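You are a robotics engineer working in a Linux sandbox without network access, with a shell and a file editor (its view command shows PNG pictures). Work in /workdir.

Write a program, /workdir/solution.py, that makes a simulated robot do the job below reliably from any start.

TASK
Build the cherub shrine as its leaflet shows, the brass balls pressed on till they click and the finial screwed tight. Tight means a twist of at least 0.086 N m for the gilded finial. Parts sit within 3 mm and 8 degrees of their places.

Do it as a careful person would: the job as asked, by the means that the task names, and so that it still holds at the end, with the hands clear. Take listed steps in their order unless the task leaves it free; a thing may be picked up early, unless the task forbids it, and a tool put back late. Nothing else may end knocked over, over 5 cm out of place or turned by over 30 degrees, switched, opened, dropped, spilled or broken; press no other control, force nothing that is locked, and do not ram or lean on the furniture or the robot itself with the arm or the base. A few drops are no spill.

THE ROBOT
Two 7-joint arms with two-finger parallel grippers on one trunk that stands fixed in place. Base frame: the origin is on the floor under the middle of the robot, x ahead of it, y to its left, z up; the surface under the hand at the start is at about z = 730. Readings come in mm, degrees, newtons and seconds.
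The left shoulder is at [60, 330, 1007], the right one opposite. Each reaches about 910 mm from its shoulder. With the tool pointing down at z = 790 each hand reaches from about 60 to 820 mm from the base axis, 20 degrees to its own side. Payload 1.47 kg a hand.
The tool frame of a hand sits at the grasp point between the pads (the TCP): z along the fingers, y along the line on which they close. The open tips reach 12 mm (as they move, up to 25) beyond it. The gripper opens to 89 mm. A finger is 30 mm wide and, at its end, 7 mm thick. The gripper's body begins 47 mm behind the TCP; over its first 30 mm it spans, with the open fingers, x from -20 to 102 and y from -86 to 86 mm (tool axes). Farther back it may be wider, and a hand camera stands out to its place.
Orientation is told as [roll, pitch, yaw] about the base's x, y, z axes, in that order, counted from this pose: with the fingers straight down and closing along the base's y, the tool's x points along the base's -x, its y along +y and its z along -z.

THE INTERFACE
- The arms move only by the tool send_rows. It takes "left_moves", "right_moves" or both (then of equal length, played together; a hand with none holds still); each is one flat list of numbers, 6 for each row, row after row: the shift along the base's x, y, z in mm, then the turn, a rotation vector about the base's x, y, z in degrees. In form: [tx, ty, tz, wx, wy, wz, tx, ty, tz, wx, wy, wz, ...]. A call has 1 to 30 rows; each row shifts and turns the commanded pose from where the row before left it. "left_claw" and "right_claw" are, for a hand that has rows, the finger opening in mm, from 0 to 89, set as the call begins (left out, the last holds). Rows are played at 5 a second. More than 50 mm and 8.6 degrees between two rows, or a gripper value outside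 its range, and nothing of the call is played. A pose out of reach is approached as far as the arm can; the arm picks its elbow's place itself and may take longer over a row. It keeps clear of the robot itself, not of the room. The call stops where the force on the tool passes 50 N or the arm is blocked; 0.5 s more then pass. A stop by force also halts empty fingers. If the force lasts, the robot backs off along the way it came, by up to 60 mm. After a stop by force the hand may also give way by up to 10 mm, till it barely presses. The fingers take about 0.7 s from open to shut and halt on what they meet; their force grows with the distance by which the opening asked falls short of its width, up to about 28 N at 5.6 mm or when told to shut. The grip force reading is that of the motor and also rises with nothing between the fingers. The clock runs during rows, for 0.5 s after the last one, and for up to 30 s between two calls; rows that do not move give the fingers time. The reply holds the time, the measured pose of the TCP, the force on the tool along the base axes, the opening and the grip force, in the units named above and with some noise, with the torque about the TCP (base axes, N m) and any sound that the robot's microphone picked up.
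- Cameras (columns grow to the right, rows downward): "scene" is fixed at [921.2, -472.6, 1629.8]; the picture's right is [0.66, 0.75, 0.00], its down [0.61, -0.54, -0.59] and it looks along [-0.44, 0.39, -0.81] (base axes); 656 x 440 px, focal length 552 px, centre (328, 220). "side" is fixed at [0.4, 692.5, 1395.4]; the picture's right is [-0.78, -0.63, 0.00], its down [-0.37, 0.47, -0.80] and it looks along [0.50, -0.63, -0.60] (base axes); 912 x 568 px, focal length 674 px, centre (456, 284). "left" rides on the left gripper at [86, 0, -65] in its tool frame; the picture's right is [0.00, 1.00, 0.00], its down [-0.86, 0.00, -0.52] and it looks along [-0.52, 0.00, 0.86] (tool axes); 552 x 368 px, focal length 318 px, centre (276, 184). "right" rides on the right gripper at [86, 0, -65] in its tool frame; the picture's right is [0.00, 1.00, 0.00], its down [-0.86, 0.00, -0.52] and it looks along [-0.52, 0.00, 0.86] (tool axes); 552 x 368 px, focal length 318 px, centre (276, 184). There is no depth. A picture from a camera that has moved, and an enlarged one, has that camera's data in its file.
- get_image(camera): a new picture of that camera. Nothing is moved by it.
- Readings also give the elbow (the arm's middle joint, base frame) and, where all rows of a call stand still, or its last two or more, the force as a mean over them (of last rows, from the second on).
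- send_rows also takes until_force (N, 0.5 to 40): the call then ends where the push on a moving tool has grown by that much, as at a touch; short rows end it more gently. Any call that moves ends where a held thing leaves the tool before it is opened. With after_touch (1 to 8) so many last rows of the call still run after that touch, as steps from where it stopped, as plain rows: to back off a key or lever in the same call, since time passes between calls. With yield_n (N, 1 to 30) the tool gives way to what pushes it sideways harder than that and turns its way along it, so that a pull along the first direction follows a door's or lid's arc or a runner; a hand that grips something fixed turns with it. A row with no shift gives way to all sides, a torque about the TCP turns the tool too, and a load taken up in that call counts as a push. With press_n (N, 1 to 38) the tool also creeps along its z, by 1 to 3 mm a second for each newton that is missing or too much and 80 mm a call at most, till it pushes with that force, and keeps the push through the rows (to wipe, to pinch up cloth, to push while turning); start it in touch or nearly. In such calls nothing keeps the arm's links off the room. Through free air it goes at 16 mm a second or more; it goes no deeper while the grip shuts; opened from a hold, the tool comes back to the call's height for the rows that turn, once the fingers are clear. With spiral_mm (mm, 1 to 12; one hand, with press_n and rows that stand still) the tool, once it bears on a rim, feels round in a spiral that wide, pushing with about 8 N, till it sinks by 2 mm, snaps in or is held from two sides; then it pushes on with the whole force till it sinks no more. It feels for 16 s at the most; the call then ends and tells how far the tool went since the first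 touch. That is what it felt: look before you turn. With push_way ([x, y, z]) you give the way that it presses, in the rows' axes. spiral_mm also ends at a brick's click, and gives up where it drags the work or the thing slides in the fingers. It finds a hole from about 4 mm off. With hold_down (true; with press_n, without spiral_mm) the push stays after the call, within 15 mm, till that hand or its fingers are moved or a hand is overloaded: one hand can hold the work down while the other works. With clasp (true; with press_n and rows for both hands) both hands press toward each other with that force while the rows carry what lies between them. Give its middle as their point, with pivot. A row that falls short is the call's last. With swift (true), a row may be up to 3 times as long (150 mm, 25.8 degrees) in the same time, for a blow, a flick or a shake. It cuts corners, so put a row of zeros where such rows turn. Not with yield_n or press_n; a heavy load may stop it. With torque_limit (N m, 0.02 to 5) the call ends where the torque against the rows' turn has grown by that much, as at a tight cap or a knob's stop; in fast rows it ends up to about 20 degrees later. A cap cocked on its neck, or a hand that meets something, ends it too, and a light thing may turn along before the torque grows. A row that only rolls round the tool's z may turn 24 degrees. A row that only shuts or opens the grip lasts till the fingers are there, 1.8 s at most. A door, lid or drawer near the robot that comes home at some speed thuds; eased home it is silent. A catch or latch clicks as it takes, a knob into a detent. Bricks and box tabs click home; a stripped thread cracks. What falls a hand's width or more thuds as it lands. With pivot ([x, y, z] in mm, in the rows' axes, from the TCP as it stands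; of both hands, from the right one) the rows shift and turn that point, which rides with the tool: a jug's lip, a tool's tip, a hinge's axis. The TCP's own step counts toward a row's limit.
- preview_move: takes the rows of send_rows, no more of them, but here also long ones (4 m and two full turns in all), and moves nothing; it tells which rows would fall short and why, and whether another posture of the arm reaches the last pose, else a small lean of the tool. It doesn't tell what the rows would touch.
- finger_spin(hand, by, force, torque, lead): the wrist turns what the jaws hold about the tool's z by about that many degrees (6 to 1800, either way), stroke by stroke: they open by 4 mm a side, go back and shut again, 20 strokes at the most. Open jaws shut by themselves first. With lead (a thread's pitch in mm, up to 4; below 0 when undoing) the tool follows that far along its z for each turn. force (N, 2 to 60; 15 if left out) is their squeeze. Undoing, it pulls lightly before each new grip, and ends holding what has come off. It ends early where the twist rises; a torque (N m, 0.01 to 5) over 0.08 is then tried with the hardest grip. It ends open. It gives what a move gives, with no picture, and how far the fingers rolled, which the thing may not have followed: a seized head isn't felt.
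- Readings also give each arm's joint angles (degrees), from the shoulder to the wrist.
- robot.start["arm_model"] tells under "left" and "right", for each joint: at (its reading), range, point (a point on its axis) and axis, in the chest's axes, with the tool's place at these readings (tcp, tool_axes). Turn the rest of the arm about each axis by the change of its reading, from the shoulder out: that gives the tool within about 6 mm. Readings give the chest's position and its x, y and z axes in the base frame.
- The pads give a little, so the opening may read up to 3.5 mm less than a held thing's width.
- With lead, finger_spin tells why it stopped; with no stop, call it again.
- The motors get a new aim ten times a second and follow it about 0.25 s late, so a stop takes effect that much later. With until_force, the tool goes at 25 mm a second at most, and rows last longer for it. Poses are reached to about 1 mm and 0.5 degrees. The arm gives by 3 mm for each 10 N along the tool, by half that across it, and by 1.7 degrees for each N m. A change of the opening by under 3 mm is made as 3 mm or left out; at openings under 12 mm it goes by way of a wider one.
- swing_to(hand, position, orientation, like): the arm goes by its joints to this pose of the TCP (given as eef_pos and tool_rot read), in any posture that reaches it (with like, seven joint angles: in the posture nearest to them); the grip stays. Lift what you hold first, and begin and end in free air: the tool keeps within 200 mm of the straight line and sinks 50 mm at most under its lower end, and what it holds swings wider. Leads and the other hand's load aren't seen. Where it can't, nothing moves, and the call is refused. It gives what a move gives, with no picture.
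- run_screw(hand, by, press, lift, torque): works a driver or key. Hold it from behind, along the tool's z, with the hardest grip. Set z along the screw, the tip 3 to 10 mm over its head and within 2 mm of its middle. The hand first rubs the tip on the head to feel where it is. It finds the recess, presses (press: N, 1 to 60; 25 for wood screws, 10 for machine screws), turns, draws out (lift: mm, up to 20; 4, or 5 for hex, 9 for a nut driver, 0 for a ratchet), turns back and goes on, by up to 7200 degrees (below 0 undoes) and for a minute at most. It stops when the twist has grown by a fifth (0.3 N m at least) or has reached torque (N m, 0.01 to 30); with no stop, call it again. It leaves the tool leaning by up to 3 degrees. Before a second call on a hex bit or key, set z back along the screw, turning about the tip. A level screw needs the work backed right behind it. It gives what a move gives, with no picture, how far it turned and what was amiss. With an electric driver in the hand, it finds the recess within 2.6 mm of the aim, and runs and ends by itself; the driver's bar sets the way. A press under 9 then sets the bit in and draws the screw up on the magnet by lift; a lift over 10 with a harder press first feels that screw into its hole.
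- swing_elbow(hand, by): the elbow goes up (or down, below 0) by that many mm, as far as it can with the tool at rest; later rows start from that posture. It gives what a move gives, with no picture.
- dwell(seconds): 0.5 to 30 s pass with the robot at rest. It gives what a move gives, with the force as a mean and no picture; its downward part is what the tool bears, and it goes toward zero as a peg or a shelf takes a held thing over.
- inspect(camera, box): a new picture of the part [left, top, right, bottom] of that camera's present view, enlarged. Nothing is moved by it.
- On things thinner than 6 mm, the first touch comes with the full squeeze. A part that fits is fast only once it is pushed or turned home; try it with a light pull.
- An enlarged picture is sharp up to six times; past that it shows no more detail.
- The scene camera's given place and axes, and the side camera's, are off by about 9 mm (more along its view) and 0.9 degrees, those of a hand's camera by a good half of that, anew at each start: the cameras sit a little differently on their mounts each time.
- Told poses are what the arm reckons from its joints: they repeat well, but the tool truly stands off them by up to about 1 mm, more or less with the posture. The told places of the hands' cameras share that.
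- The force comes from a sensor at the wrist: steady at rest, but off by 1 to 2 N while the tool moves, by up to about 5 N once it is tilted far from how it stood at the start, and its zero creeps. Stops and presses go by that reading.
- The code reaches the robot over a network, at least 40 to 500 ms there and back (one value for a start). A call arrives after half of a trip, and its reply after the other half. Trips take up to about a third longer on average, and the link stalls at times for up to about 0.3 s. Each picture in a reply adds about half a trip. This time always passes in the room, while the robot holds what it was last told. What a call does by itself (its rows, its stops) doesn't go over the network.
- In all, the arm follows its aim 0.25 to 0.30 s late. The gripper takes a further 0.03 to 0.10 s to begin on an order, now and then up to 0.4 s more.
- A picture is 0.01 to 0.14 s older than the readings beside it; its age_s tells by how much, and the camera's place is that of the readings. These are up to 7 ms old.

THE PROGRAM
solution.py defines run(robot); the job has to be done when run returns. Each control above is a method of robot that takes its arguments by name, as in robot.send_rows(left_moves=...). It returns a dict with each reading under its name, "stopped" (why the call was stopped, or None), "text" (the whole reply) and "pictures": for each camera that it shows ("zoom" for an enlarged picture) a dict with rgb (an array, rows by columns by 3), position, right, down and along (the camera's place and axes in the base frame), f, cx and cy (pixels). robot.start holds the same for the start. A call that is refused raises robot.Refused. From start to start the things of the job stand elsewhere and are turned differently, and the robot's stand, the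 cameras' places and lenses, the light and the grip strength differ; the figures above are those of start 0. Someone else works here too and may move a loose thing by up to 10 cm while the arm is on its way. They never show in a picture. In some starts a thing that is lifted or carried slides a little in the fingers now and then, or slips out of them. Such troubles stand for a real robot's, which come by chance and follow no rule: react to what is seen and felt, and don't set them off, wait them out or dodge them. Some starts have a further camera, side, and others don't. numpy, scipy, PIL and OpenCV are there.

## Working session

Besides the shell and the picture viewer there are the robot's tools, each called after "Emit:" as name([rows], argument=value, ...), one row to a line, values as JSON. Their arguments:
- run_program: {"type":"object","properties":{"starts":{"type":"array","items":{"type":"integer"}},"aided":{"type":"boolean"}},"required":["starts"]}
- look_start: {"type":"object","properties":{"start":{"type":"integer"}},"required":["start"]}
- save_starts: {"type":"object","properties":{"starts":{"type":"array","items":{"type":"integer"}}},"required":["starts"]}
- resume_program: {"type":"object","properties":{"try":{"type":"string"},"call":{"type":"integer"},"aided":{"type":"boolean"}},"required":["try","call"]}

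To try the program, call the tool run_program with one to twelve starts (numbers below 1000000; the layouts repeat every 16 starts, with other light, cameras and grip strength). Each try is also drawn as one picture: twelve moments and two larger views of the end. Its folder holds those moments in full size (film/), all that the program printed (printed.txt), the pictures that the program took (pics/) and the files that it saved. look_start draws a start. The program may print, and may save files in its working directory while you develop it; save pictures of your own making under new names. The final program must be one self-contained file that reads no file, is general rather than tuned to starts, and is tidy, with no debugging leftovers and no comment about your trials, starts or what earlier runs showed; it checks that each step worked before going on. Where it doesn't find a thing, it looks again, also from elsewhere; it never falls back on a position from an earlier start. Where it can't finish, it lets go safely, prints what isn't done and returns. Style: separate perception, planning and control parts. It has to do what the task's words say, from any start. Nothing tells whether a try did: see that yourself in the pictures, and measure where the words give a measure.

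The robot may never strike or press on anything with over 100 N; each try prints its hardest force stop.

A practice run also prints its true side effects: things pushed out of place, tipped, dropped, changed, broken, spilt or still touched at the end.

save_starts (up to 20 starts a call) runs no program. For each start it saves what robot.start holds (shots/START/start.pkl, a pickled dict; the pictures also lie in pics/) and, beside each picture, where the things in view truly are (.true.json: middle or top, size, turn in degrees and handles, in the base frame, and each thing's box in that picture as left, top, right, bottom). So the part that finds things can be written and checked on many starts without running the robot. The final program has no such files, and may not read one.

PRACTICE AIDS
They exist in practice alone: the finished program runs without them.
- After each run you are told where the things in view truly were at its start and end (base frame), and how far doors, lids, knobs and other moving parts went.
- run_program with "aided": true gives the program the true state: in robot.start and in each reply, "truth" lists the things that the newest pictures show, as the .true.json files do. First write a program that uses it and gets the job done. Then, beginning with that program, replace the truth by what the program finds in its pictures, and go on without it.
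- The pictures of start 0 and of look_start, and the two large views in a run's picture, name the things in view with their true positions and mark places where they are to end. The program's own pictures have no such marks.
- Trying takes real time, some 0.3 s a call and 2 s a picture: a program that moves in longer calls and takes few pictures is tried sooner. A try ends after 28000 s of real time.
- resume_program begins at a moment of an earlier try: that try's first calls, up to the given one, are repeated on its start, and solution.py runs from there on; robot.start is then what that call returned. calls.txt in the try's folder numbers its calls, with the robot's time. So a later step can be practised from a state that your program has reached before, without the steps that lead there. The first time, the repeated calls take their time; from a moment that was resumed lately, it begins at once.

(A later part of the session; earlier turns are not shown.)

Emit:
run_program(starts=[134,135,136,137,138,139,140,141,142,143,144,145])

```text
start 134: the program ran to its end; ended at 1124 s after 651 calls; force stops 0; side effects: none; picture: runs/062_start134/film.png
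truly, at the start (base frame, mm): black plinth middle [525.0, -48.0, 777.0], turned -91.0 degrees; turned leg middle [333.0, 286.0, 757.0], turned 115.0 degrees; turned leg middle [558.0, 356.0, 740.0], turned 177.0 degrees; turned leg middle [347.0, 239.0, 757.0], turned 64.0 degrees; turned leg middle [374.0, -33.0, 757.0], turned 125.0 degrees; black deck middle [483.0, 178.0, 757.0], turned -91.0 degrees; gilded timer case middle [592.0, 182.0, 816.0], turned -107.0 degrees; cherub panel middle [613.0, -349.0, 807.0], turned -91.0 degrees; resin wing middle [608.0, -221.0, 775.0], turned -91.0 degrees; candle cup middle [411.0, -294.0, 753.0], turned -134.0 degrees; little candle middle [626.0, -98.0, 766.0], turned 28.0 degrees; resin wing middle [538.0, -220.0, 775.0], turned -91.0 degrees; candle cup middle [410.0, -219.0, 753.0], turned -13.0 degrees; little candle middle [574.0, -167.0, 766.0], turned 63.0 degrees; halo cog middle [476.0, 315.0, 748.0], turned -142.0 degrees; oval medallion middle [536.0, -338.0, 764.0], turned -91.0 degrees
truly, at the end (base frame, mm): black plinth middle [525.0, -47.0, 777.0], turned -91.0 degrees; turned leg middle [575.0, 22.0, 777.0], turned 11.0 degrees; turned leg middle [514.0, -117.0, 777.0], turned -109.0 degrees; turned leg middle [516.0, 23.0, 777.0], turned -86.0 degrees; turned leg middle [574.0, -118.0, 777.0], turned 80.0 degrees; black deck middle [545.0, -47.0, 807.0], turned -90.0 degrees; gilded timer case middle [553.0, -47.0, 870.0], turned -91.0 degrees; cherub panel middle [515.0, -48.0, 861.0], turned -90.0 degrees; resin wing middle [557.0, 39.0, 913.0], turned 89.0 degrees; candle cup middle [476.0, -112.0, 773.0], turned 76.0 degrees; little candle middle [478.0, 19.0, 797.0], turned -107.0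 degrees; resin wing middle [556.0, -134.0, 913.0], turned -91.0 degrees; candle cup middle [478.0, 19.0, 773.0], turned 107.0 degrees; little candle middle [476.0, -112.0, 797.0], turned -43.0 degrees; halo cog middle [552.0, -47.0, 927.0], turned 172.0 degrees; oval medallion middle [473.0, -47.0, 775.0], turned -91.0 degrees
Step 9: the fingers missed the ball.
The shrine is built.

start 135: the program ran to its end; ended at 1226 s after 718 calls; force stops 0; side effects: none; picture: runs/062_start135/film.png
truly, at the start (base frame, mm): black plinth middle [475.0, -50.0, 777.0], turned -90.0 degrees; turned leg middle [330.0, 239.0, 757.0], turned 88.0 degrees; turned leg middle [564.0, 105.0, 757.0], turned 173.0 degrees; turned leg middle [496.0, 349.0, 740.0], turned -6.0 degrees; turned leg middle [297.0, 96.0, 757.0], turned 22.0 degrees; black deck middle [430.0, 175.0, 757.0], turned -90.0 degrees; gilded timer case middle [573.0, 281.0, 816.0], turned -73.0 degrees; cherub panel middle [567.0, -350.0, 807.0], turned -90.0 degrees; resin wing middle [560.0, -222.0, 775.0], turned -90.0 degrees; candle cup middle [541.0, -451.0, 742.0], turned -177.0 degrees; little candle middle [345.0, -238.0, 766.0], turned 34.0 degrees; resin wing middle [490.0, -222.0, 775.0], turned -90.0 degrees; candle cup middle [368.0, -434.0, 742.0], turned -140.0 degrees; little candle middle [438.0, -453.0, 737.0], turned 0.0 degrees; halo cog middle [590.0, -22.0, 748.0], turned -173.0 degrees; oval medallion middle [490.0, -340.0, 764.0], turned -90.0 degrees
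truly, at the end (base frame, mm): black plinth middle [474.0, -50.0, 777.0], turned -90.0 degrees; turned leg middle [464.0, 20.0, 777.0], turned 58.0 degrees; turned leg middle [524.0, -120.0, 777.0], turned 113.0 degrees; turned leg middle [463.0, -120.0, 777.0], turned -79.0 degrees; turned leg middle [524.0, 20.0, 777.0], turned -8.0 degrees; black deck middle [494.0, -50.0, 807.0], turned -90.0 degrees; gilded timer case middle [502.0, -49.0, 870.0], turned -91.0 degrees; cherub panel middle [464.0, -50.0, 861.0], turned -90.0 degrees; resin wing middle [506.0, 37.0, 913.0], turned 89.0 degrees; candle cup middle [426.0, 17.0, 773.0], turned 78.0 degrees; little candle middle [426.0, 17.0, 797.0], turned -26.0 degrees; resin wing middle [505.0, -136.0, 913.0], turned -91.0 degrees; candle cup middle [426.0, -116.0, 773.0], turned 86.0 degrees; little candle middle [426.0, -116.0, 797.0], turned 75.0 degrees; halo cog middle [502.0, -49.0, 927.0], turned -38.0 degrees; oval medallion middle [422.0, -50.0, 775.0], turned -90.0 degrees
Step 9: the fingers missed the ball.
The shrine is built.

start 136: the program ran to its end; ended at 1247 s after 706 calls; force stops 0; side effects: none; picture: runs/062_start136/film.png
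truly, at the start (base frame, mm): black plinth middle [472.0, 100.0, 777.0], turned -89.0 degrees; turned leg middle [313.0, 464.0, 757.0], turned 88.0 degrees; turned leg middle [368.0, 147.0, 757.0], turned -175.0 degrees; turned leg middle [274.0, 177.0, 757.0], turned 131.0 degrees; turned leg middle [281.0, 108.0, 757.0], turned 108.0 degrees; black deck middle [424.0, 324.0, 757.0], turned -89.0 degrees; gilded timer case middle [556.0, 434.0, 816.0], turned 31.0 degrees; cherub panel middle [567.0, -199.0, 807.0], turned -89.0 degrees; resin wing middle [559.0, -71.0, 775.0], turned -89.0 degrees; candle cup middle [337.0, -301.0, 741.0], turned 178.0 degrees; little candle middle [302.0, -35.0, 766.0], turned 171.0 degrees; resin wing middle [489.0, -72.0, 775.0], turned -89.0 degrees; candle cup middle [357.0, -92.0, 753.0], turned -6.0 degrees; little candle middle [334.0, -198.0, 766.0], turned 20.0 degrees; halo cog middle [508.0, 236.0, 748.0], turned -166.0 degrees; oval medallion middle [490.0, -190.0, 764.0], turned -89.0 degrees
truly, at the end (base frame, mm): black plinth middle [472.0, 100.0, 777.0], turned -89.0 degrees; turned leg middle [463.0, 30.0, 777.0], turned -32.0 degrees; turned leg middle [521.0, 171.0, 777.0], turned -145.0 degrees; turned leg middle [461.0, 169.0, 777.0], turned -18.0 degrees; turned leg middle [523.0, 31.0, 777.0], turned 19.0 degrees; black deck middle [491.0, 100.0, 807.0], turned -89.0 degrees; gilded timer case middle [499.0, 101.0, 870.0], turned -90.0 degrees; cherub panel middle [462.0, 100.0, 861.0], turned -89.0 degrees; resin wing middle [502.0, 187.0, 913.0], turned 90.0 degrees; candle cup middle [425.0, 33.0, 773.0], turned 160.0 degrees; little candle middle [423.0, 165.0, 797.0], turned 51.0 degrees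; resin wing middle [504.0, 15.0, 913.0], turned -90.0 degrees; candle cup middle [423.0, 165.0, 773.0], turned -127.0 degrees; little candle middle [425.0, 33.0, 797.0], turned -115.0 degrees; halo cog middle [499.0, 101.0, 927.0], turned 90.0 degrees; oval medallion middle [419.0, 100.0, 775.0], turned -89.0 degrees
Step 2: the leg slipped out of the fingers.
Step 17: the left hand was held up.
The shrine is built.

start 137: the program ran to its end; ended at 1247 s after 653 calls; force stops 0; side effects: none; picture: runs/062_start137/film.png
truly, at the start (base frame, mm): black plinth middle [475.0, 100.0, 777.0], turned -90.0 degrees; turned leg middle [287.0, 330.0, 757.0], turned 112.0 degrees; turned leg middle [588.0, 251.0, 757.0], turned 100.0 degrees; turned leg middle [374.0, 138.0, 757.0], turned 167.0 degrees; turned leg middle [303.0, 282.0, 757.0], turned -13.0 degrees; black deck middle [430.0, 325.0, 757.0], turned -90.0 degrees; gilded timer case middle [592.0, 445.0, 816.0], turned 135.0 degrees; cherub panel middle [567.0, -200.0, 807.0], turned -90.0 degrees; resin wing middle [560.0, -72.0, 775.0], turned -90.0 degrees; candle cup middle [302.0, -75.0, 753.0], turned -76.0 degrees; little candle middle [586.0, -27.0, 766.0], turned -40.0 degrees; resin wing middle [490.0, -72.0, 775.0], turned -90.0 degrees; candle cup middle [331.0, -208.0, 753.0], turned -112.0 degrees; little candle middle [540.0, -291.0, 754.0], turned 121.0 degrees; halo cog middle [532.0, 322.0, 748.0], turned 119.0 degrees; oval medallion middle [490.0, -190.0, 764.0], turned -90.0 degrees
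truly, at the end (base frame, mm): black plinth middle [475.0, 100.0, 777.0], turned -90.0 degrees; turned leg middle [464.0, 31.0, 777.0], turned 158.0 degrees; turned leg middle [525.0, 170.0, 777.0], turned -20.0 degrees; turned leg middle [524.0, 30.0, 777.0], turned -28.0 degrees; turned leg middle [465.0, 171.0, 777.0], turned -179.0 degrees; black deck middle [494.0, 101.0, 807.0], turned -90.0 degrees; gilded timer case middle [502.0, 101.0, 870.0], turned -91.0 degrees; cherub panel middle [465.0, 101.0, 861.0], turned -90.0 degrees; resin wing middle [507.0, 187.0, 913.0], turned 89.0 degrees; candle cup middle [427.0, 34.0, 773.0], turned 60.0 degrees; little candle middle [426.0, 166.0, 797.0], turned 170.0 degrees; resin wing middle [506.0, 15.0, 913.0], turned -91.0 degrees; candle cup middle [427.0, 167.0, 773.0], turned 7.0 degrees; little candle middle [427.0, 34.0, 797.0], turned -14.0 degrees; halo cog middle [502.0, 101.0, 927.0], turned 132.0 degrees; oval medallion middle [422.0, 101.0, 775.0], turned -90.0 degrees
The shrine is built.

start 138: the program ran to its end; ended at 1247 s after 652 calls; force stops 0; side effects: none; picture: runs/062_start138/film.png
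truly, at the start (base frame, mm): black plinth middle [478.0, 3.0, 777.0], turned -89.0 degrees; turned leg middle [358.0, 223.0, 757.0], turned -79.0 degrees; turned leg middle [355.0, 51.0, 757.0], turned -64.0 degrees; turned leg middle [636.0, 138.0, 757.0], turned -80.0 degrees; turned leg middle [440.0, 342.0, 757.0], turned 12.0 degrees; black deck middle [480.0, 225.0, 757.0], turned -90.0 degrees; gilded timer case middle [579.0, 489.0, 755.0], turned 179.0 degrees; cherub panel middle [617.0, -300.0, 807.0], turned -90.0 degrees; resin wing middle [610.0, -172.0, 775.0], turned -90.0 degrees; candle cup middle [502.0, -172.0, 753.0], turned -95.0 degrees; little candle middle [378.0, -97.0, 766.0], turned -50.0 degrees; resin wing middle [540.0, -172.0, 775.0], turned -90.0 degrees; candle cup middle [644.0, -211.0, 753.0], turned 81.0 degrees; little candle middle [570.0, -290.0, 766.0], turned -105.0 degrees; halo cog middle [590.0, 160.0, 748.0], turned -90.0 degrees; oval medallion middle [540.0, -290.0, 764.0], turned -90.0 degrees
truly, at the end (base frame, mm): black plinth middle [478.0, 3.0, 777.0], turned -89.0 degrees; turned leg middle [466.0, 73.0, 777.0], turned -124.0 degrees; turned leg middle [470.0, -67.0, 777.0], turned -33.0 degrees; turned leg middle [526.0, 74.0, 777.0], turned -95.0 degrees; turned leg middle [530.0, -66.0, 777.0], turned -154.0 degrees; black deck middle [497.0, 4.0, 807.0], turned -89.0 degrees; gilded timer case middle [505.0, 5.0, 870.0], turned -89.0 degrees; cherub panel middle [468.0, 3.0, 861.0], turned -88.0 degrees; resin wing middle [507.0, 91.0, 913.0], turned 91.0 degrees; candle cup middle [432.0, -64.0, 773.0], turned -125.0 degrees; little candle middle [428.0, 67.0, 797.0], turned -166.0 degrees;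 resin wing middle [510.0, -81.0, 913.0], turned -89.0 degrees; candle cup middle [428.0, 68.0, 773.0], turned 124.0 degrees; little candle middle [432.0, -64.0, 797.0], turned 75.0 degrees; halo cog middle [505.0, 5.0, 927.0], turned 119.0 degrees; oval medallion middle [426.0, 2.0, 775.0], turned -88.0 degrees
The shrine is built.

start 139: the program ran to its end; ended at 1177 s after 659 calls; force stops 0; side effects: none; picture: runs/062_start139/film.png
truly, at the start (base frame, mm): black plinth middle [475.0, 100.0, 777.0], turned -90.0 degrees; turned leg middle [385.0, 435.0, 757.0], turned -176.0 degrees; turned leg middle [237.0, 340.0, 740.0], turned -90.0 degrees; turned leg middle [243.0, 248.0, 740.0], turned 88.0 degrees; turned leg middle [239.0, 389.0, 740.0], turned 91.0 degrees; black deck middle [430.0, 325.0, 757.0], turned -90.0 degrees; gilded timer case middle [598.0, 467.0, 816.0], turned 172.0 degrees; cherub panel middle [567.0, -200.0, 807.0], turned -90.0 degrees; resin wing middle [560.0, -72.0, 775.0], turned -90.0 degrees; candle cup middle [301.0, -103.0, 753.0], turned -32.0 degrees; little candle middle [582.0, 41.0, 766.0], turned -28.0 degrees; resin wing middle [490.0, -72.0, 775.0], turned -90.0 degrees; candle cup middle [307.0, -234.0, 753.0], turned -174.0 degrees; little candle middle [452.0, -293.0, 754.0], turned -83.0 degrees; halo cog middle [562.0, 260.0, 748.0], turned -94.0 degrees; oval medallion middle [490.0, -190.0, 764.0], turned -90.0 degrees
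truly, at the end (base frame, mm): black plinth middle [472.0, 97.0, 777.0], turned -90.0 degrees; turned leg middle [522.0, 167.0, 777.0], turned 110.0 degrees; turned leg middle [462.0, 28.0, 777.0], turned 117.0 degrees; turned leg middle [522.0, 27.0, 777.0], turned -124.0 degrees; turned leg middle [462.0, 167.0, 777.0], turned 145.0 degrees; black deck middle [492.0, 98.0, 807.0], turned -90.0 degrees; gilded timer case middle [500.0, 98.0, 870.0], turned -90.0 degrees; cherub panel middle [463.0, 98.0, 861.0], turned -89.0 degrees; resin wing middle [504.0, 184.0, 913.0], turned 90.0 degrees; candle cup middle [424.0, 32.0, 773.0], turned 103.0 degrees; little candle middle [424.0, 164.0, 797.0], turned 136.0 degrees; resin wing middle [505.0, 11.0, 913.0], turned -90.0 degrees; candle cup middle [424.0, 164.0, 773.0], turned 51.0 degrees; little candle middle [424.0, 32.0, 797.0], turned 159.0 degrees; halo cog middle [499.0, 97.0, 927.0], turned -170.0 degrees; oval medallion middle [420.0, 98.0, 775.0], turned -90.0 degrees
The shrine is built.

start 140: the program ran to its end; ended at 2435 s after 1504 calls; force stops 0; side effects: none; picture: runs/062_start140/film.png
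truly, at the start (base frame, mm): black plinth middle [448.0, 87.0, 777.0], turned -5.0 degrees; turned leg middle [349.0, 365.0, 757.0], turned -173.0 degrees; turned leg middle [327.0, 278.0, 757.0], turned 174.0 degrees; turned leg middle [288.0, 210.0, 740.0], turned -86.0 degrees; turned leg middle [409.0, 303.0, 757.0], turned -117.0 degrees; black deck middle [480.0, 325.0, 757.0], turned -90.0 degrees; gilded timer case middle [657.0, 385.0, 816.0], turned 145.0 degrees; cherub panel middle [617.0, -200.0, 807.0], turned -90.0 degrees; resin wing middle [610.0, -72.0, 775.0], turned -90.0 degrees; candle cup middle [377.0, -168.0, 753.0], turned -142.0 degrees; little candle middle [606.0, -300.0, 737.0], turned 180.0 degrees; resin wing middle [540.0, -72.0, 775.0], turned -90.0 degrees; candle cup middle [551.0, -313.0, 742.0], turned -176.0 degrees; little candle middle [607.0, -9.0, 766.0], turned -117.0 degrees; halo cog middle [603.0, 265.0, 748.0], turned -78.0 degrees; oval medallion middle [540.0, -190.0, 764.0], turned -90.0 degrees
truly, at the end (base frame, mm): black plinth middle [442.0, 109.0, 777.0], turned 3.0 degrees; turned leg middle [374.0, 95.0, 777.0], turned 180.0 degrees; turned leg middle [370.0, 154.0, 777.0], turned 122.0 degrees; turned leg middle [513.0, 103.0, 777.0], turned -33.0 degrees; turned leg middle [510.0, 162.0, 777.0], turned 145.0 degrees; black deck middle [441.0, 129.0, 807.0], turned 3.0 degrees; gilded timer case middle [500.0, -2.0, 777.0], turned 135.0 degrees; cherub panel middle [287.0, 4.0, 737.0], turned -69.0 degrees; resin wing middle [360.0, -64.0, 745.0], turned 145.0 degrees; candle cup middle [373.0, -175.0, 753.0], turned -178.0 degrees; little candle middle [607.0, -303.0, 737.0], turned -179.0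 degrees; resin wing middle [477.0, -124.0, 745.0], turned -6.0 degrees; candle cup middle [551.0, -313.0, 742.0], turned -176.0 degrees; little candle middle [625.0, -17.0, 766.0], turned -115.0 degrees; halo cog middle [455.0, -43.0, 763.0], turned 154.0 degrees; oval medallion middle [567.0, -201.0, 764.0], turned -88.0 degrees
Step 15: the finial doesn't go into its seat.
Step 15: the finial slipped out of the fingers.
Step 15: the left hand was held up.
Step 15: the left hand was held up.
Step 15: the left hand was held up.
Step 15: the left hand was held up.
Step 15: the right hand was held up.
Step 15: the right hand was held up.
Step 15: the finial isn't where it was.
Step 15: the finial isn't where it was.
Step 15: the left hand was held up.
Step 15: the fingers missed the finial.
Step 15: the left arm has no clear way.
Step 15: there was no way to bring the finial to its seat.
Step 15: the left hand was held up.
Step 15: the right hand was held up.
While finishing: the right arm was held up on its way.
While finishing: the right hand was held up.
While finishing: the finial slipped out of the fingers.
Not done: seating the finial, seating the cup, seating the cup, seating the candle, seating the candle, seating the medallion.

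start 141: the program ran to its end; ended at 1247 s after 681 calls; force stops 0; side effects: none; picture: runs/062_start141/film.png
truly, at the start (base frame, mm): black plinth middle [537.0, 29.0, 777.0], turned 2.0 degrees; turned leg middle [578.0, 132.0, 757.0], turned -45.0 degrees; turned leg middle [393.0, 157.0, 757.0], turned -33.0 degrees; turned leg middle [501.0, 404.0, 757.0], turned 73.0 degrees; turned leg middle [299.0, 237.0, 741.0], turned -85.0 degrees; black deck middle [480.0, 275.0, 757.0], turned -90.0 degrees; gilded timer case middle [615.0, 384.0, 816.0], turned 11.0 degrees; cherub panel middle [617.0, -250.0, 807.0], turned -90.0 degrees; resin wing middle [610.0, -122.0, 775.0], turned -90.0 degrees; candle cup middle [350.0, -353.0, 742.0], turned 1.0 degrees; little candle middle [369.0, 23.0, 766.0], turned -167.0 degrees; resin wing middle [540.0, -122.0, 775.0], turned -90.0 degrees; candle cup middle [628.0, -348.0, 741.0], turned 0.0 degrees; little candle middle [506.0, -312.0, 766.0], turned 64.0 degrees; halo cog middle [634.0, 167.0, 748.0], turned 44.0 degrees; oval medallion middle [540.0, -240.0, 764.0], turned -90.0 degrees
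truly, at the end (base frame, mm): black plinth middle [486.0, 30.0, 777.0], turned 2.0 degrees; turned leg middle [554.0, 83.0, 777.0], turned -90.0 degrees; turned leg middle [414.0, 77.0, 777.0], turned -18.0 degrees; turned leg middle [417.0, 17.0, 777.0], turned 103.0 degrees; turned leg middle [556.0, 23.0, 777.0], turned 119.0 degrees; black deck middle [485.0, 50.0, 807.0], turned 3.0 degrees; gilded timer case middle [485.0, 58.0, 870.0], turned 2.0 degrees; cherub panel middle [486.0, 21.0, 861.0], turned 3.0 degrees; resin wing middle [399.0, 58.0, 913.0], turned -178.0 degrees; candle cup middle [422.0, -20.0, 773.0], turned -74.0 degrees; little candle middle [553.0, -16.0, 797.0], turned -107.0 degrees; resin wing middle [571.0, 65.0, 913.0], turned 2.0 degrees; candle cup middle [553.0, -16.0, 773.0], turned -66.0 degrees; little candle middle [422.0, -20.0, 797.0], turned 4.0 degrees; halo cog middle [486.0, 58.0, 927.0], turned -45.0 degrees; oval medallion middle [488.0, -22.0, 775.0], turned 2.0 degrees
Step 1: the shrine isn't where it was.
The shrine is built.

start 142: the program ran to its end; ended at 1125 s after 612 calls; force stops 0; side effects: none; picture: runs/062_start142/film.png
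truly, at the start (base frame, mm): black plinth middle [396.0, 18.0, 777.0], turned 13.0 degrees; turned leg middle [564.0, 194.0, 757.0], turned -23.0 degrees; turned leg middle [355.0, 306.0, 757.0], turned -47.0 degrees; turned leg middle [339.0, 156.0, 757.0], turned -133.0 degrees; turned leg middle [427.0, 145.0, 757.0], turned -96.0 degrees; black deck middle [514.0, 337.0, 757.0], turned 93.0 degrees; gilded timer case middle [602.0, 335.0, 816.0], turned -90.0 degrees; cherub panel middle [617.0, -250.0, 807.0], turned -90.0 degrees; resin wing middle [610.0, -122.0, 775.0], turned -90.0 degrees; candle cup middle [421.0, -338.0, 742.0], turned -45.0 degrees; little candle middle [478.0, -360.0, 754.0], turned 18.0 degrees; resin wing middle [540.0, -122.0, 775.0], turned -90.0 degrees; candle cup middle [642.0, -34.0, 753.0], turned 92.0 degrees; little candle middle [532.0, -179.0, 766.0], turned 89.0 degrees; halo cog middle [612.0, 145.0, 748.0], turned 159.0 degrees; oval medallion middle [540.0, -240.0, 764.0], turned -90.0 degrees
truly, at the end (base frame, mm): black plinth middle [396.0, 17.0, 777.0], turned 13.0 degrees; turned leg middle [453.0, 81.0, 777.0], turned 67.0 degrees; turned leg middle [330.0, -8.0, 777.0], turned -136.0 degrees; turned leg middle [316.0, 50.0, 777.0], turned -162.0 degrees; turned leg middle [466.0, 23.0, 777.0], turned -95.0 degrees; black deck middle [391.0, 36.0, 807.0], turned 13.0 degrees; gilded timer case middle [389.0, 44.0, 870.0], turned 12.0 degrees; cherub panel middle [397.0, 8.0, 861.0], turned 13.0 degrees; resin wing middle [304.0, 30.0, 913.0], turned -168.0 degrees; candle cup middle [342.0, -44.0, 773.0], turned -30.0 degrees; little candle middle [471.0, -16.0, 797.0], turned -42.0 degrees; resin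 wing middle [472.0, 66.0, 913.0], turned 12.0 degrees; candle cup middle [471.0, -16.0, 773.0], turned -178.0 degrees; little candle middle [342.0, -44.0, 797.0], turned 60.0 degrees; halo cog middle [388.0, 43.0, 927.0], turned 10.0 degrees; oval medallion middle [407.0, -34.0, 775.0], turned 13.0 degrees
The shrine is built.

start 143: the program ran to its end; ended at 1135 s after 625 calls; force stops 0; side effects: none; picture: runs/062_start143/film.png
truly, at the start (base frame, mm): black plinth middle [487.0, -61.0, 777.0], turned 180.0 degrees; turned leg middle [334.0, 126.0, 740.0], turned 90.0 degrees; turned leg middle [344.0, 76.0, 740.0], turned 88.0 degrees; turned leg middle [435.0, 236.0, 757.0], turned 141.0 degrees; turned leg middle [551.0, 363.0, 740.0], turned -2.0 degrees; black deck middle [530.0, 175.0, 757.0], turned -90.0 degrees; gilded timer case middle [684.0, 276.0, 816.0], turned -22.0 degrees; cherub panel middle [667.0, -350.0, 807.0], turned -90.0 degrees; resin wing middle [660.0, -222.0, 775.0], turned -90.0 degrees; candle cup middle [652.0, -435.0, 742.0], turned -84.0 degrees; little candle middle [507.0, -449.0, 737.0], turned 0.0 degrees; resin wing middle [590.0, -222.0, 775.0], turned -90.0 degrees; candle cup middle [405.0, -262.0, 753.0], turned 88.0 degrees; little candle middle [463.0, -380.0, 766.0], turned -149.0 degrees; halo cog middle [640.0, 110.0, 748.0], turned -90.0 degrees; oval medallion middle [590.0, -340.0, 764.0], turned -90.0 degrees
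truly, at the end (base frame, mm): black plinth middle [488.0, -61.0, 777.0], turned 180.0 degrees; turned leg middle [418.0, -51.0, 777.0], turned -42.0 degrees; turned leg middle [558.0, -51.0, 777.0], turned 79.0 degrees; turned leg middle [558.0, -111.0, 777.0], turned 111.0 degrees; turned leg middle [418.0, -111.0, 777.0], turned 47.0 degrees; black deck middle [488.0, -81.0, 807.0], turned -180.0 degrees; gilded timer case middle [488.0, -89.0, 870.0], turned 180.0 degrees; cherub panel middle [488.0, -52.0, 861.0], turned -180.0 degrees; resin wing middle [574.0, -92.0, 913.0], turned 0.0 degrees; candle cup middle [422.0, -13.0, 773.0], turned 66.0 degrees; little candle middle [422.0, -13.0, 797.0], turned -145.0 degrees; resin wing middle [402.0, -94.0, 913.0], turned 180.0 degrees; candle cup middle [554.0, -13.0, 773.0], turned 178.0 degrees; little candle middle [554.0, -13.0, 797.0], turned 109.0 degrees; halo cog middle [488.0, -89.0, 927.0], turned 150.0 degrees; oval medallion middle [487.0, -9.0, 775.0], turned 180.0 degrees
The shrine is built.

start 144: the program ran to its end; ended at 4918 s after 3115 calls; force stops 0; side effects: none; picture: runs/062_start144/film.png
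truly, at the start (base frame, mm): black plinth middle [530.0, -47.0, 777.0], turned -27.0 degrees; turned leg middle [350.0, -2.0, 757.0], turned -106.0 degrees; turned leg middle [401.0, 126.0, 757.0], turned 95.0 degrees; turned leg middle [485.0, 315.0, 757.0], turned 76.0 degrees; turned leg middle [287.0, 326.0, 740.0], turned 85.0 degrees; black deck middle [458.0, 214.0, 757.0], turned 164.0 degrees; gilded timer case middle [636.0, 278.0, 816.0], turned -100.0 degrees; cherub panel middle [608.0, -349.0, 807.0], turned -91.0 degrees; resin wing middle [603.0, -221.0, 775.0], turned -91.0 degrees; candle cup middle [565.0, -245.0, 753.0], turned 52.0 degrees; little candle middle [345.0, -230.0, 766.0], turned 93.0 degrees; resin wing middle [533.0, -220.0, 775.0], turned -91.0 degrees; candle cup middle [378.0, -85.0, 753.0], turned -155.0 degrees; little candle middle [519.0, -403.0, 766.0], turned 27.0 degrees; halo cog middle [618.0, 161.0, 748.0], turned 108.0 degrees; oval medallion middle [531.0, -338.0, 764.0], turned -91.0 degrees
truly, at the end (base frame, mm): black plinth middle [530.0, -50.0, 777.0], turned -27.0 degrees; turned leg middle [464.0, -26.0, 777.0], turned -166.0 degrees; turned leg middle [491.0, 27.0, 777.0], turned 35.0 degrees; turned leg middle [616.0, -38.0, 777.0], turned 31.0 degrees; turned leg middle [588.0, -91.0, 777.0], turned 107.0 degrees; black deck middle [539.0, -32.0, 807.0], turned -28.0 degrees; gilded timer case middle [389.0, -213.0, 767.0], turned 33.0 degrees; cherub panel middle [481.0, -139.0, 754.0], turned -19.0 degrees; resin wing middle [603.0, -221.0, 775.0], turned -91.0 degrees; candle cup middle [565.0, -245.0, 753.0], turned 52.0 degrees; little candle middle [339.0, -234.0, 766.0], turned 93.0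 degrees; resin wing middle [533.0, -220.0, 775.0], turned -91.0 degrees; candle cup middle [378.0, -85.0, 753.0], turned -155.0 degrees; little candle middle [519.0, -403.0, 766.0], turned 27.0 degrees; halo cog middle [618.0, 161.0, 748.0], turned 108.0 degrees; oval medallion middle [531.0, -338.0, 764.0], turned -91.0 degrees
Step 5: the deck slipped out of the fingers.
Step 9: the ball slipped out of the fingers.
Step 9: the ball slipped out of the fingers.
Step 10: the timer case doesn't go into its seat.
Step 10: the timer case doesn't go into its seat.
Step 11: the cherub panel slipped out of the fingers.
Step 11: the fingers missed the cherub panel.
Step 11: the fingers missed the cherub panel.
Step 11: the cherub panel isn't where it was.
Step 11: the cherub panel isn't where it was.
Step 11: there was no way to bring the cherub panel to its seat.
Step 11: no cherub panel is to be seen.
Step 11: the left hand was held up.
Step 11: the left hand was held up.
Step 11: there was no way to bring the cherub panel to its seat.
Step 11: there was no way to bring the cherub panel to its seat.
Step 11: there was no way to bring the cherub panel to its seat.
Step 11: there was no way to bring the cherub panel to its seat.
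Step 11: there was no way to bring the cherub panel to its seat.
Step 11: there was no way to bring the cherub panel to its seat.
Step 11: there was no way to bring the cherub panel to its seat.
Not done: seating the cherub panel, seating the wing, seating the wing, seating the cog, seating the finial, seating the cup, seating the cup, seating the candle, seating the candle, seating the medallion.

start 145: the program ran to its end; ended at 1186 s after 642 calls; force stops 0; side effects: none; picture: runs/062_start145/film.png
truly, at the start (base frame, mm): black plinth middle [525.0, 50.0, 777.0], turned -90.0 degrees; turned leg middle [539.0, 387.0, 757.0], turned -4.0 degrees; turned leg middle [440.0, 404.0, 757.0], turned -154.0 degrees; turned leg middle [372.0, 104.0, 757.0], turned -66.0 degrees; turned leg middle [573.0, 212.0, 757.0], turned -30.0 degrees; black deck middle [446.0, 289.0, 757.0], turned 10.0 degrees; gilded timer case middle [634.0, 394.0, 816.0], turned 62.0 degrees; cherub panel middle [617.0, -250.0, 807.0], turned -90.0 degrees; resin wing middle [610.0, -122.0, 775.0], turned -90.0 degrees; candle cup middle [611.0, -346.0, 742.0], turned 98.0 degrees; little candle middle [346.0, -170.0, 766.0], turned -178.0 degrees; resin wing middle [540.0, -122.0, 775.0], turned -90.0 degrees; candle cup middle [391.0, -1.0, 753.0], turned 172.0 degrees; little candle middle [466.0, -137.0, 766.0], turned 149.0 degrees; halo cog middle [632.0, 161.0, 748.0], turned 159.0 degrees; oval medallion middle [540.0, -240.0, 764.0], turned -90.0 degrees
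truly, at the end (base frame, mm): black plinth middle [524.0, 51.0, 777.0], turned -90.0 degrees; turned leg middle [515.0, -19.0, 777.0], turned 132.0 degrees; turned leg middle [574.0, 121.0, 777.0], turned 176.0 degrees; turned leg middle [575.0, -20.0, 777.0], turned 114.0 degrees; black deck middle [544.0, 51.0, 807.0], turned -90.0 degrees; gilded timer case middle [552.0, 50.0, 870.0], turned -90.0 degrees; cherub panel middle [515.0, 51.0, 861.0], turned -90.0 degrees; resin wing middle [557.0, 136.0, 913.0], turned 90.0 degrees; candle cup middle [476.0, 117.0, 773.0], turned 3.0 degrees; little candle middle [477.0, -16.0, 797.0], turned 16.0 degrees; resin wing middle [556.0, -36.0, 913.0], turned -90.0 degrees; candle cup middle [477.0, -16.0, 773.0], turned 6.0 degrees; little candle middle [476.0, 117.0, 797.0], turned 75.0 degrees; halo cog middle [552.0, 50.0, 927.0], turned -7.0 degrees; oval medallion middle [472.0, 51.0, 775.0], turned -90.0 degrees; brass ball middle [514.0, 121.0, 815.0], turned -80.0 degrees
Step 5: the deck isn't where it was.
The shrine is built.
```

```bash
cd /workdir
ls -l --time-style=full-iso runs/062_start144/film.png runs/062_start140/film.png; ls runs/062_start140/film runs/062_start144/film | tr '\n' ' '; for s in 140 144; do echo; echo $s; awk '$1>440 && $1<900 {printf "%s:%s:%s ", $1, int($2), substr($4,1,3)} END {print ""}' runs/062_start$s/calls.txt | sed 's/ [0-9]*:[0-9]*:sen/ ./g; s/ [0-9]*:[0-9]*:dwe//g; s/ [0-9]*:[0-9]*:swi/ s/g; s/:ins/i/g; s/:get/g/g; s/\. /./g'; ls runs/062_start$s/pics | grep png | sort -n | awk -F_ '$1>470 && $1<900 {printf "%s%s ", $1, substr($2,1,1)}'; done
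```

```text
-rw-r--r-- 1 agent agent 1402523 1970-01-01 00:00:00.000000000 +0000 runs/062_start140/film.png
-rw-r--r-- 1 agent agent 1340114 1970-01-01 00:00:00.000000000 +0000 runs/062_start144/film.png
runs/062_start140/film: 00_0s.png 01_49s.png 02_131s.png 03_219s.png 04_339s.png 05_519s.png 06_852s.png 07_1061s.png 08_1310s.png 09_1616s.png 10_2006s.png 11_2435s.png  runs/062_start144/film: 00_0s.png 01_100s.png 02_218s.png 03_428s.png 04_831s.png 05_1141s.png 06_1743s.png 07_2421s.png 08_3141s.png 09_3679s.png 10_4304s.png 11_4918s.png 
140
441:632g 442:632i 443:632i .446:635i ........455:647i s s .460:659i ....s s s 469:673i ....s 476:688i ....s s 484:701i ....s 491:714i ....s s 499:727g 500:727i 501:727i .504:730i ..................................................s s ..s .563:817g s .567:821g s .571:825g s 574:830i s 577:833i s 580:837i s .584:854i ....s 591:864i .s s 596:876i ..s 601:888i ..s 606:899i ..s 611:909i ....s .619:920g s .623:924g s .627:929g s 630:936i s 633:939i s 636:943i .s s 641:959i ....s s s 650:975i ..s 655:984i ..s s 661:995i ....s s s .671:1014i s .675:1018g s .679:1022g s .683:1028g s 686:1047i s 689:1050i s 692:1053i s .696:1064g s .700:1068g s .704:1072g s s 708:1086i 709:1086i 710:1086i s s .715:1099g s .719:1103g s .723:1108g s s .728:1120g s .732:1125g s .736:1130g s 739:1140i s 742:1143i s 745:1149i s .749:1160g s .753:1164g s .757:1168g s 760:1176i s 763:1179i s 766:1183i s .770:1194g s .774:1199g s .778:1204g s 781:1216i s s s s .788:1228i s s 792:1234i s .796:1245g s .800:1248g s .804:1252g s 807:1257i s 810:1260i s 813:1263i s 816:1277i s 819:1280i s 822:1283i s .826:1294g s .830:1298g s .834:1303g s 837:1311i s 840:1314i s 843:1317i s s 847:1327i 848:1327i 849:1328i 850:1328i s 853:1330i 854:1331i 855:1331i 856:1331i s s s 861:1338i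 862:1338i 863:1339i 864:1339i s 867:1342i 868:1342i 869:1342i 870:1342i s 873:1345i 874:1345i 875:1345i 876:1346i s 879:1349i 880:1349i 881:1349i 882:1349i s 885:1353i 886:1353i 887:1353i 888:1353i s 891:1356i 892:1356i 893:1356i 894:1356i s s .899:1376i 
471z 476z 484l 485z 486z 489z 499z 504z 513z 521z 529z 536z 545l 546z 547z 550z 611l 615l 619l 622z 625z 628z 633z 640z 645z 650z 656z 661z 669l 673l 677l 680z 683z 686z 692z 701z 706z 712z 723z 727l 731l 735l 738z 741z 744z 749l 753l 757l 761z 762z 763z 768l 772l 776l 782l 786l 790l 793z 796z 799z 803l 807l 811l 815z 818z 821z 825l 829l 833l 836z 843z 847z 852r 856r 860r 863z 866z 869z 872z 875z 878z 882r 886r 890r 894z 897z 
144
441:701:sen ..s 446:711i ....s .454:723i s 457:726i s 460:729i s s .465:748i ....s s 473:762i ....s s s .483:780i ....s s 491:792g 492:792i .495:794i ..........s .509:815i ....s 516:827g 517:827i 518:827i s s .523:833i ...........s .s 540:864i s s 544:872g 545:872i 546:872i s s .551:877i ...........s s 567:904i s s 571:912g 572:912i 573:912i s s .578:918i ......585:931i .s s 590:938i ....s s .s 601:956i s s 605:963g 606:963i 607:963i s ...s .616:973g s .620:978g s .624:984g s s .629:999g s .633:1003g s s s .639:1013g s .643:1024g s .647:1028g s .651:1034g s 654:1037i s 657:1041i s s s 662:1048i s .666:1062g s .670:1066g s .674:1071g s 677:1084i s 680:1088i s s 684:1093i s .688:1105g s .692:1109g s .696:1113g s 699:1125i s 702:1128i s 705:1132i s .709:1142g s .713:1146g s .717:1151g s 720:1163i s 723:1166i s 726:1170i s 729:1179i 730:1179i 731:1179i 732:1179i s 735:1182i 736:1182i 737:1182i 738:1183i s 741:1186i 742:1186i 743:1186i 744:1186i s 747:1189i 748:1189i 749:1190i 750:1190i s 753:1193i 754:1193i 755:1193i 756:1193i s 759:1196i 760:1196i 761:1196i 762:1196i s 765:1198i 766:1198i 767:1198i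 768:1199i s 771:1201i 772:1201i 773:1201i 774:1202i s .778:1220g s .782:1225g s .786:1229g s s .791:1241g s .795:1245g s .799:1250g s 802:1260i s 805:1263i s s s .811:1272i s .815:1282g s .819:1286g s .823:1290g s 826:1302i s 829:1304i s 832:1308i s .836:1318g s .840:1322g s .844:1327g s 847:1338i s 850:1341i s 853:1344i s s .858:1355g s .862:1360g s s .867:1365g s 870:1376i s 873:1378i s 876:1382i s .880:1392g s .884:1396g s s .889:1403g s s 893:1417i s 896:1420i s 899:1423i 
472z 477z 483z 491z 499z 502z 505z 511z 519z 529z 538l 539z 542z 556z 563l 564z 565z 571z 588z 592l 593z 594z 600z 616z 620l 621z 622z 627z 635z 640z 651z 655r 656z 657z 667r 671r 675r 680r 684r 690l 695l 699l 703l 706z 709z 714z 718l 722l 726l 730z 733z 737z 741l 745l 749l 752z 755z 758z 763l 767l 771l 774z 777z 780z 783z 784z 785z 786z 789z 790z 791z 792z 795z 796z 797z 798z 801z 802z 803z 804z 807z 808z 809z 810z 813z 814z 815z 816z 819z 820z 821z 822z 826z 827z 828z 829z 833l 837l 841l 846l 850l 854l 857z 860z 867z 871r 875r 879r 882z 885z 888z 892r 896r 
```

```bash
cd /workdir; md5sum solution.py bak/final_061.py; ls runs | tail -30
```

```text
3b2572bdca6667bd19b25f20df380442  solution.py
3b2572bdca6667bd19b25f20df380442  bak/final_061.py
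056_start120
056_start121
057_start100
058_start117
059_start117
060_start117
061_start122
061_start123
061_start124
061_start125
061_start126
061_start127
061_start128
061_start129
061_start130
061_start131
061_start132
061_start133
062_start134
062_start135
062_start136
062_start137
062_start138
062_start139
062_start140
062_start141
062_start142
062_start143
062_start144
062_start145
```

```bash
cd /workdir; cat runs/062_start140/printed.txt | head -60; echo ------; cat runs/062_start144/printed.txt | head -60; ls runs/062_start140 runs/062_start140/film
```

```text
Step 15: the finial doesn't go into its seat.
Step 15: the finial slipped out of the fingers.
Step 15: the left hand was held up.
Step 15: the left hand was held up.
Step 15: the left hand was held up.
Step 15: the left hand was held up.
Step 15: the right hand was held up.
Step 15: the right hand was held up.
Step 15: the finial isn't where it was.
Step 15: the finial isn't where it was.
Step 15: the left hand was held up.
Step 15: the fingers missed the finial.
Step 15: the left arm has no clear way.
Step 15: there was no way to bring the finial to its seat.
Step 15: the left hand was held up.
Step 15: the right hand was held up.
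While finishing: the right arm was held up on its way.
While finishing: the right hand was held up.
While finishing: the finial slipped out of the fingers.
Not done: seating the finial, seating the cup, seating the cup, seating the candle, seating the candle, seating the medallion.
------
Step 5: the deck slipped out of the fingers.
Step 9: the ball slipped out of the fingers.
Step 9: the ball slipped out of the fingers.
Step 10: the timer case doesn't go into its seat.
Step 10: the timer case doesn't go into its seat.
Step 11: the cherub panel slipped out of the fingers.
Step 11: the fingers missed the cherub panel.
Step 11: the fingers missed the cherub panel.
Step 11: the cherub panel isn't where it was.
Step 11: the cherub panel isn't where it was.
Step 11: there was no way to bring the cherub panel to its seat.
Step 11: no cherub panel is to be seen.
Step 11: the left hand was held up.
Step 11: the left hand was held up.
Step 11: there was no way to bring the cherub panel to its seat.
Step 11: there was no way to bring the cherub panel to its seat.
Step 11: there was no way to bring the cherub panel to its seat.
Step 11: there was no way to bring the cherub panel to its seat.
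Step 11: there was no way to bring the cherub panel to its seat.
Step 11: there was no way to bring the cherub panel to its seat.
Step 11: there was no way to bring the cherub panel to its seat.
Not done: seating the cherub panel, seating the wing, seating the wing, seating the cog, seating the finial, seating the cup, seating the cup, seating the candle, seating the candle, seating the medallion.
runs/062_start140:
calls.txt
film
film.png
pics
printed.txt
solution.py

runs/062_start140/film:
00_0s.png
01_49s.png
02_131s.png
03_219s.png
04_339s.png
05_519s.png
06_852s.png
07_1061s.png
08_1310s.png
09_1616s.png
10_2006s.png
11_2435s.png
```

```bash
cd /workdir; ls runs/062_start140/pics | grep png | sed -n '1,400p' | awk -F_ '$1>=520 && $1<=700' | tr '\n' ' '; echo; sed -n '495,575p' runs/062_start140/calls.txt | cut -c1-220
```

```text
521_zoom.png 529_zoom.png 536_zoom.png 545_left.png 546_zoom.png 547_zoom.png 550_zoom.png 611_left.png 615_left.png 619_left.png 622_zoom.png 625_zoom.png 628_zoom.png 633_zoom.png 640_zoom.png 645_zoom.png 650_zoom.png 656_zoom.png 661_zoom.png 669_left.png 673_left.png 677_left.png 680_zoom.png 683_zoom.png 686_zoom.png 692_zoom.png 
495 722.1 s send_rows
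496 724.1 s swing_to
497 726.0 s swing_to
498 727.1 s dwell
499 727.2 s get_image
500 727.3 s inspect
501 727.5 s inspect
502 728.9 s send_rows
503 730.0 s dwell
504 730.0 s inspect
505 731.1 s send_rows
506 733.4 s send_rows
507 735.1 s send_rows
508 736.2 s send_rows
509 737.0 s send_rows
510 739.5 s send_rows
511 741.1 s send_rows
512 742.1 s send_rows
513 743.0 s send_rows
514 743.8 s send_rows
515 746.2 s send_rows
516 747.8 s send_rows
517 748.9 s send_rows
518 749.9 s send_rows
519 752.2 s send_rows
520 753.8 s send_rows
521 755.0 s send_rows
522 755.9 s send_rows
523 756.7 s send_rows
524 759.1 s send_rows
525 760.7 s send_rows
526 761.7 s send_rows
527 762.5 s send_rows
528 763.3 s send_rows
529 765.7 s send_rows
530 767.3 s send_rows
531 768.3 s send_rows
532 769.1 s send_rows
533 770.0 s send_rows
534 770.8 s send_rows
535 773.1 s send_rows
536 774.7 s send_rows
537 775.9 s send_rows
538 776.8 s send_rows
539 779.1 s send_rows
540 780.8 s send_rows
541 782.1 s send_rows
542 783.2 s send_rows
543 784.0 s send_rows
544 786.3 s send_rows
545 787.9 s send_rows
546 789.1 s send_rows
547 790.0 s send_rows
548 790.8 s send_rows
549 791.6 s send_rows
550 792.4 s send_rows
551 794.9 s send_rows
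552 796.5 s send_rows
553 797.6 s send_rows
554 799.2 s send_rows
555 807.8 s swing_to
556 809.2 s swing_to
557 810.2 s dwell
558 811.5 s send_rows
559 813.3 s send_rows
560 814.6 s swing_to
561 815.7 s dwell
562 817.3 s send_rows
563 817.4 s get_image
564 818.8 s swing_to
565 819.9 s dwell
566 821.3 s send_rows
567 821.4 s get_image
568 823.3 s swing_to
569 824.4 s dwell
570 825.8 s send_rows
571 825.9 s get_image
572 829.5 s swing_to
573 830.5 s dwell
574 830.6 s inspect
575 832.8 s swing_to
```

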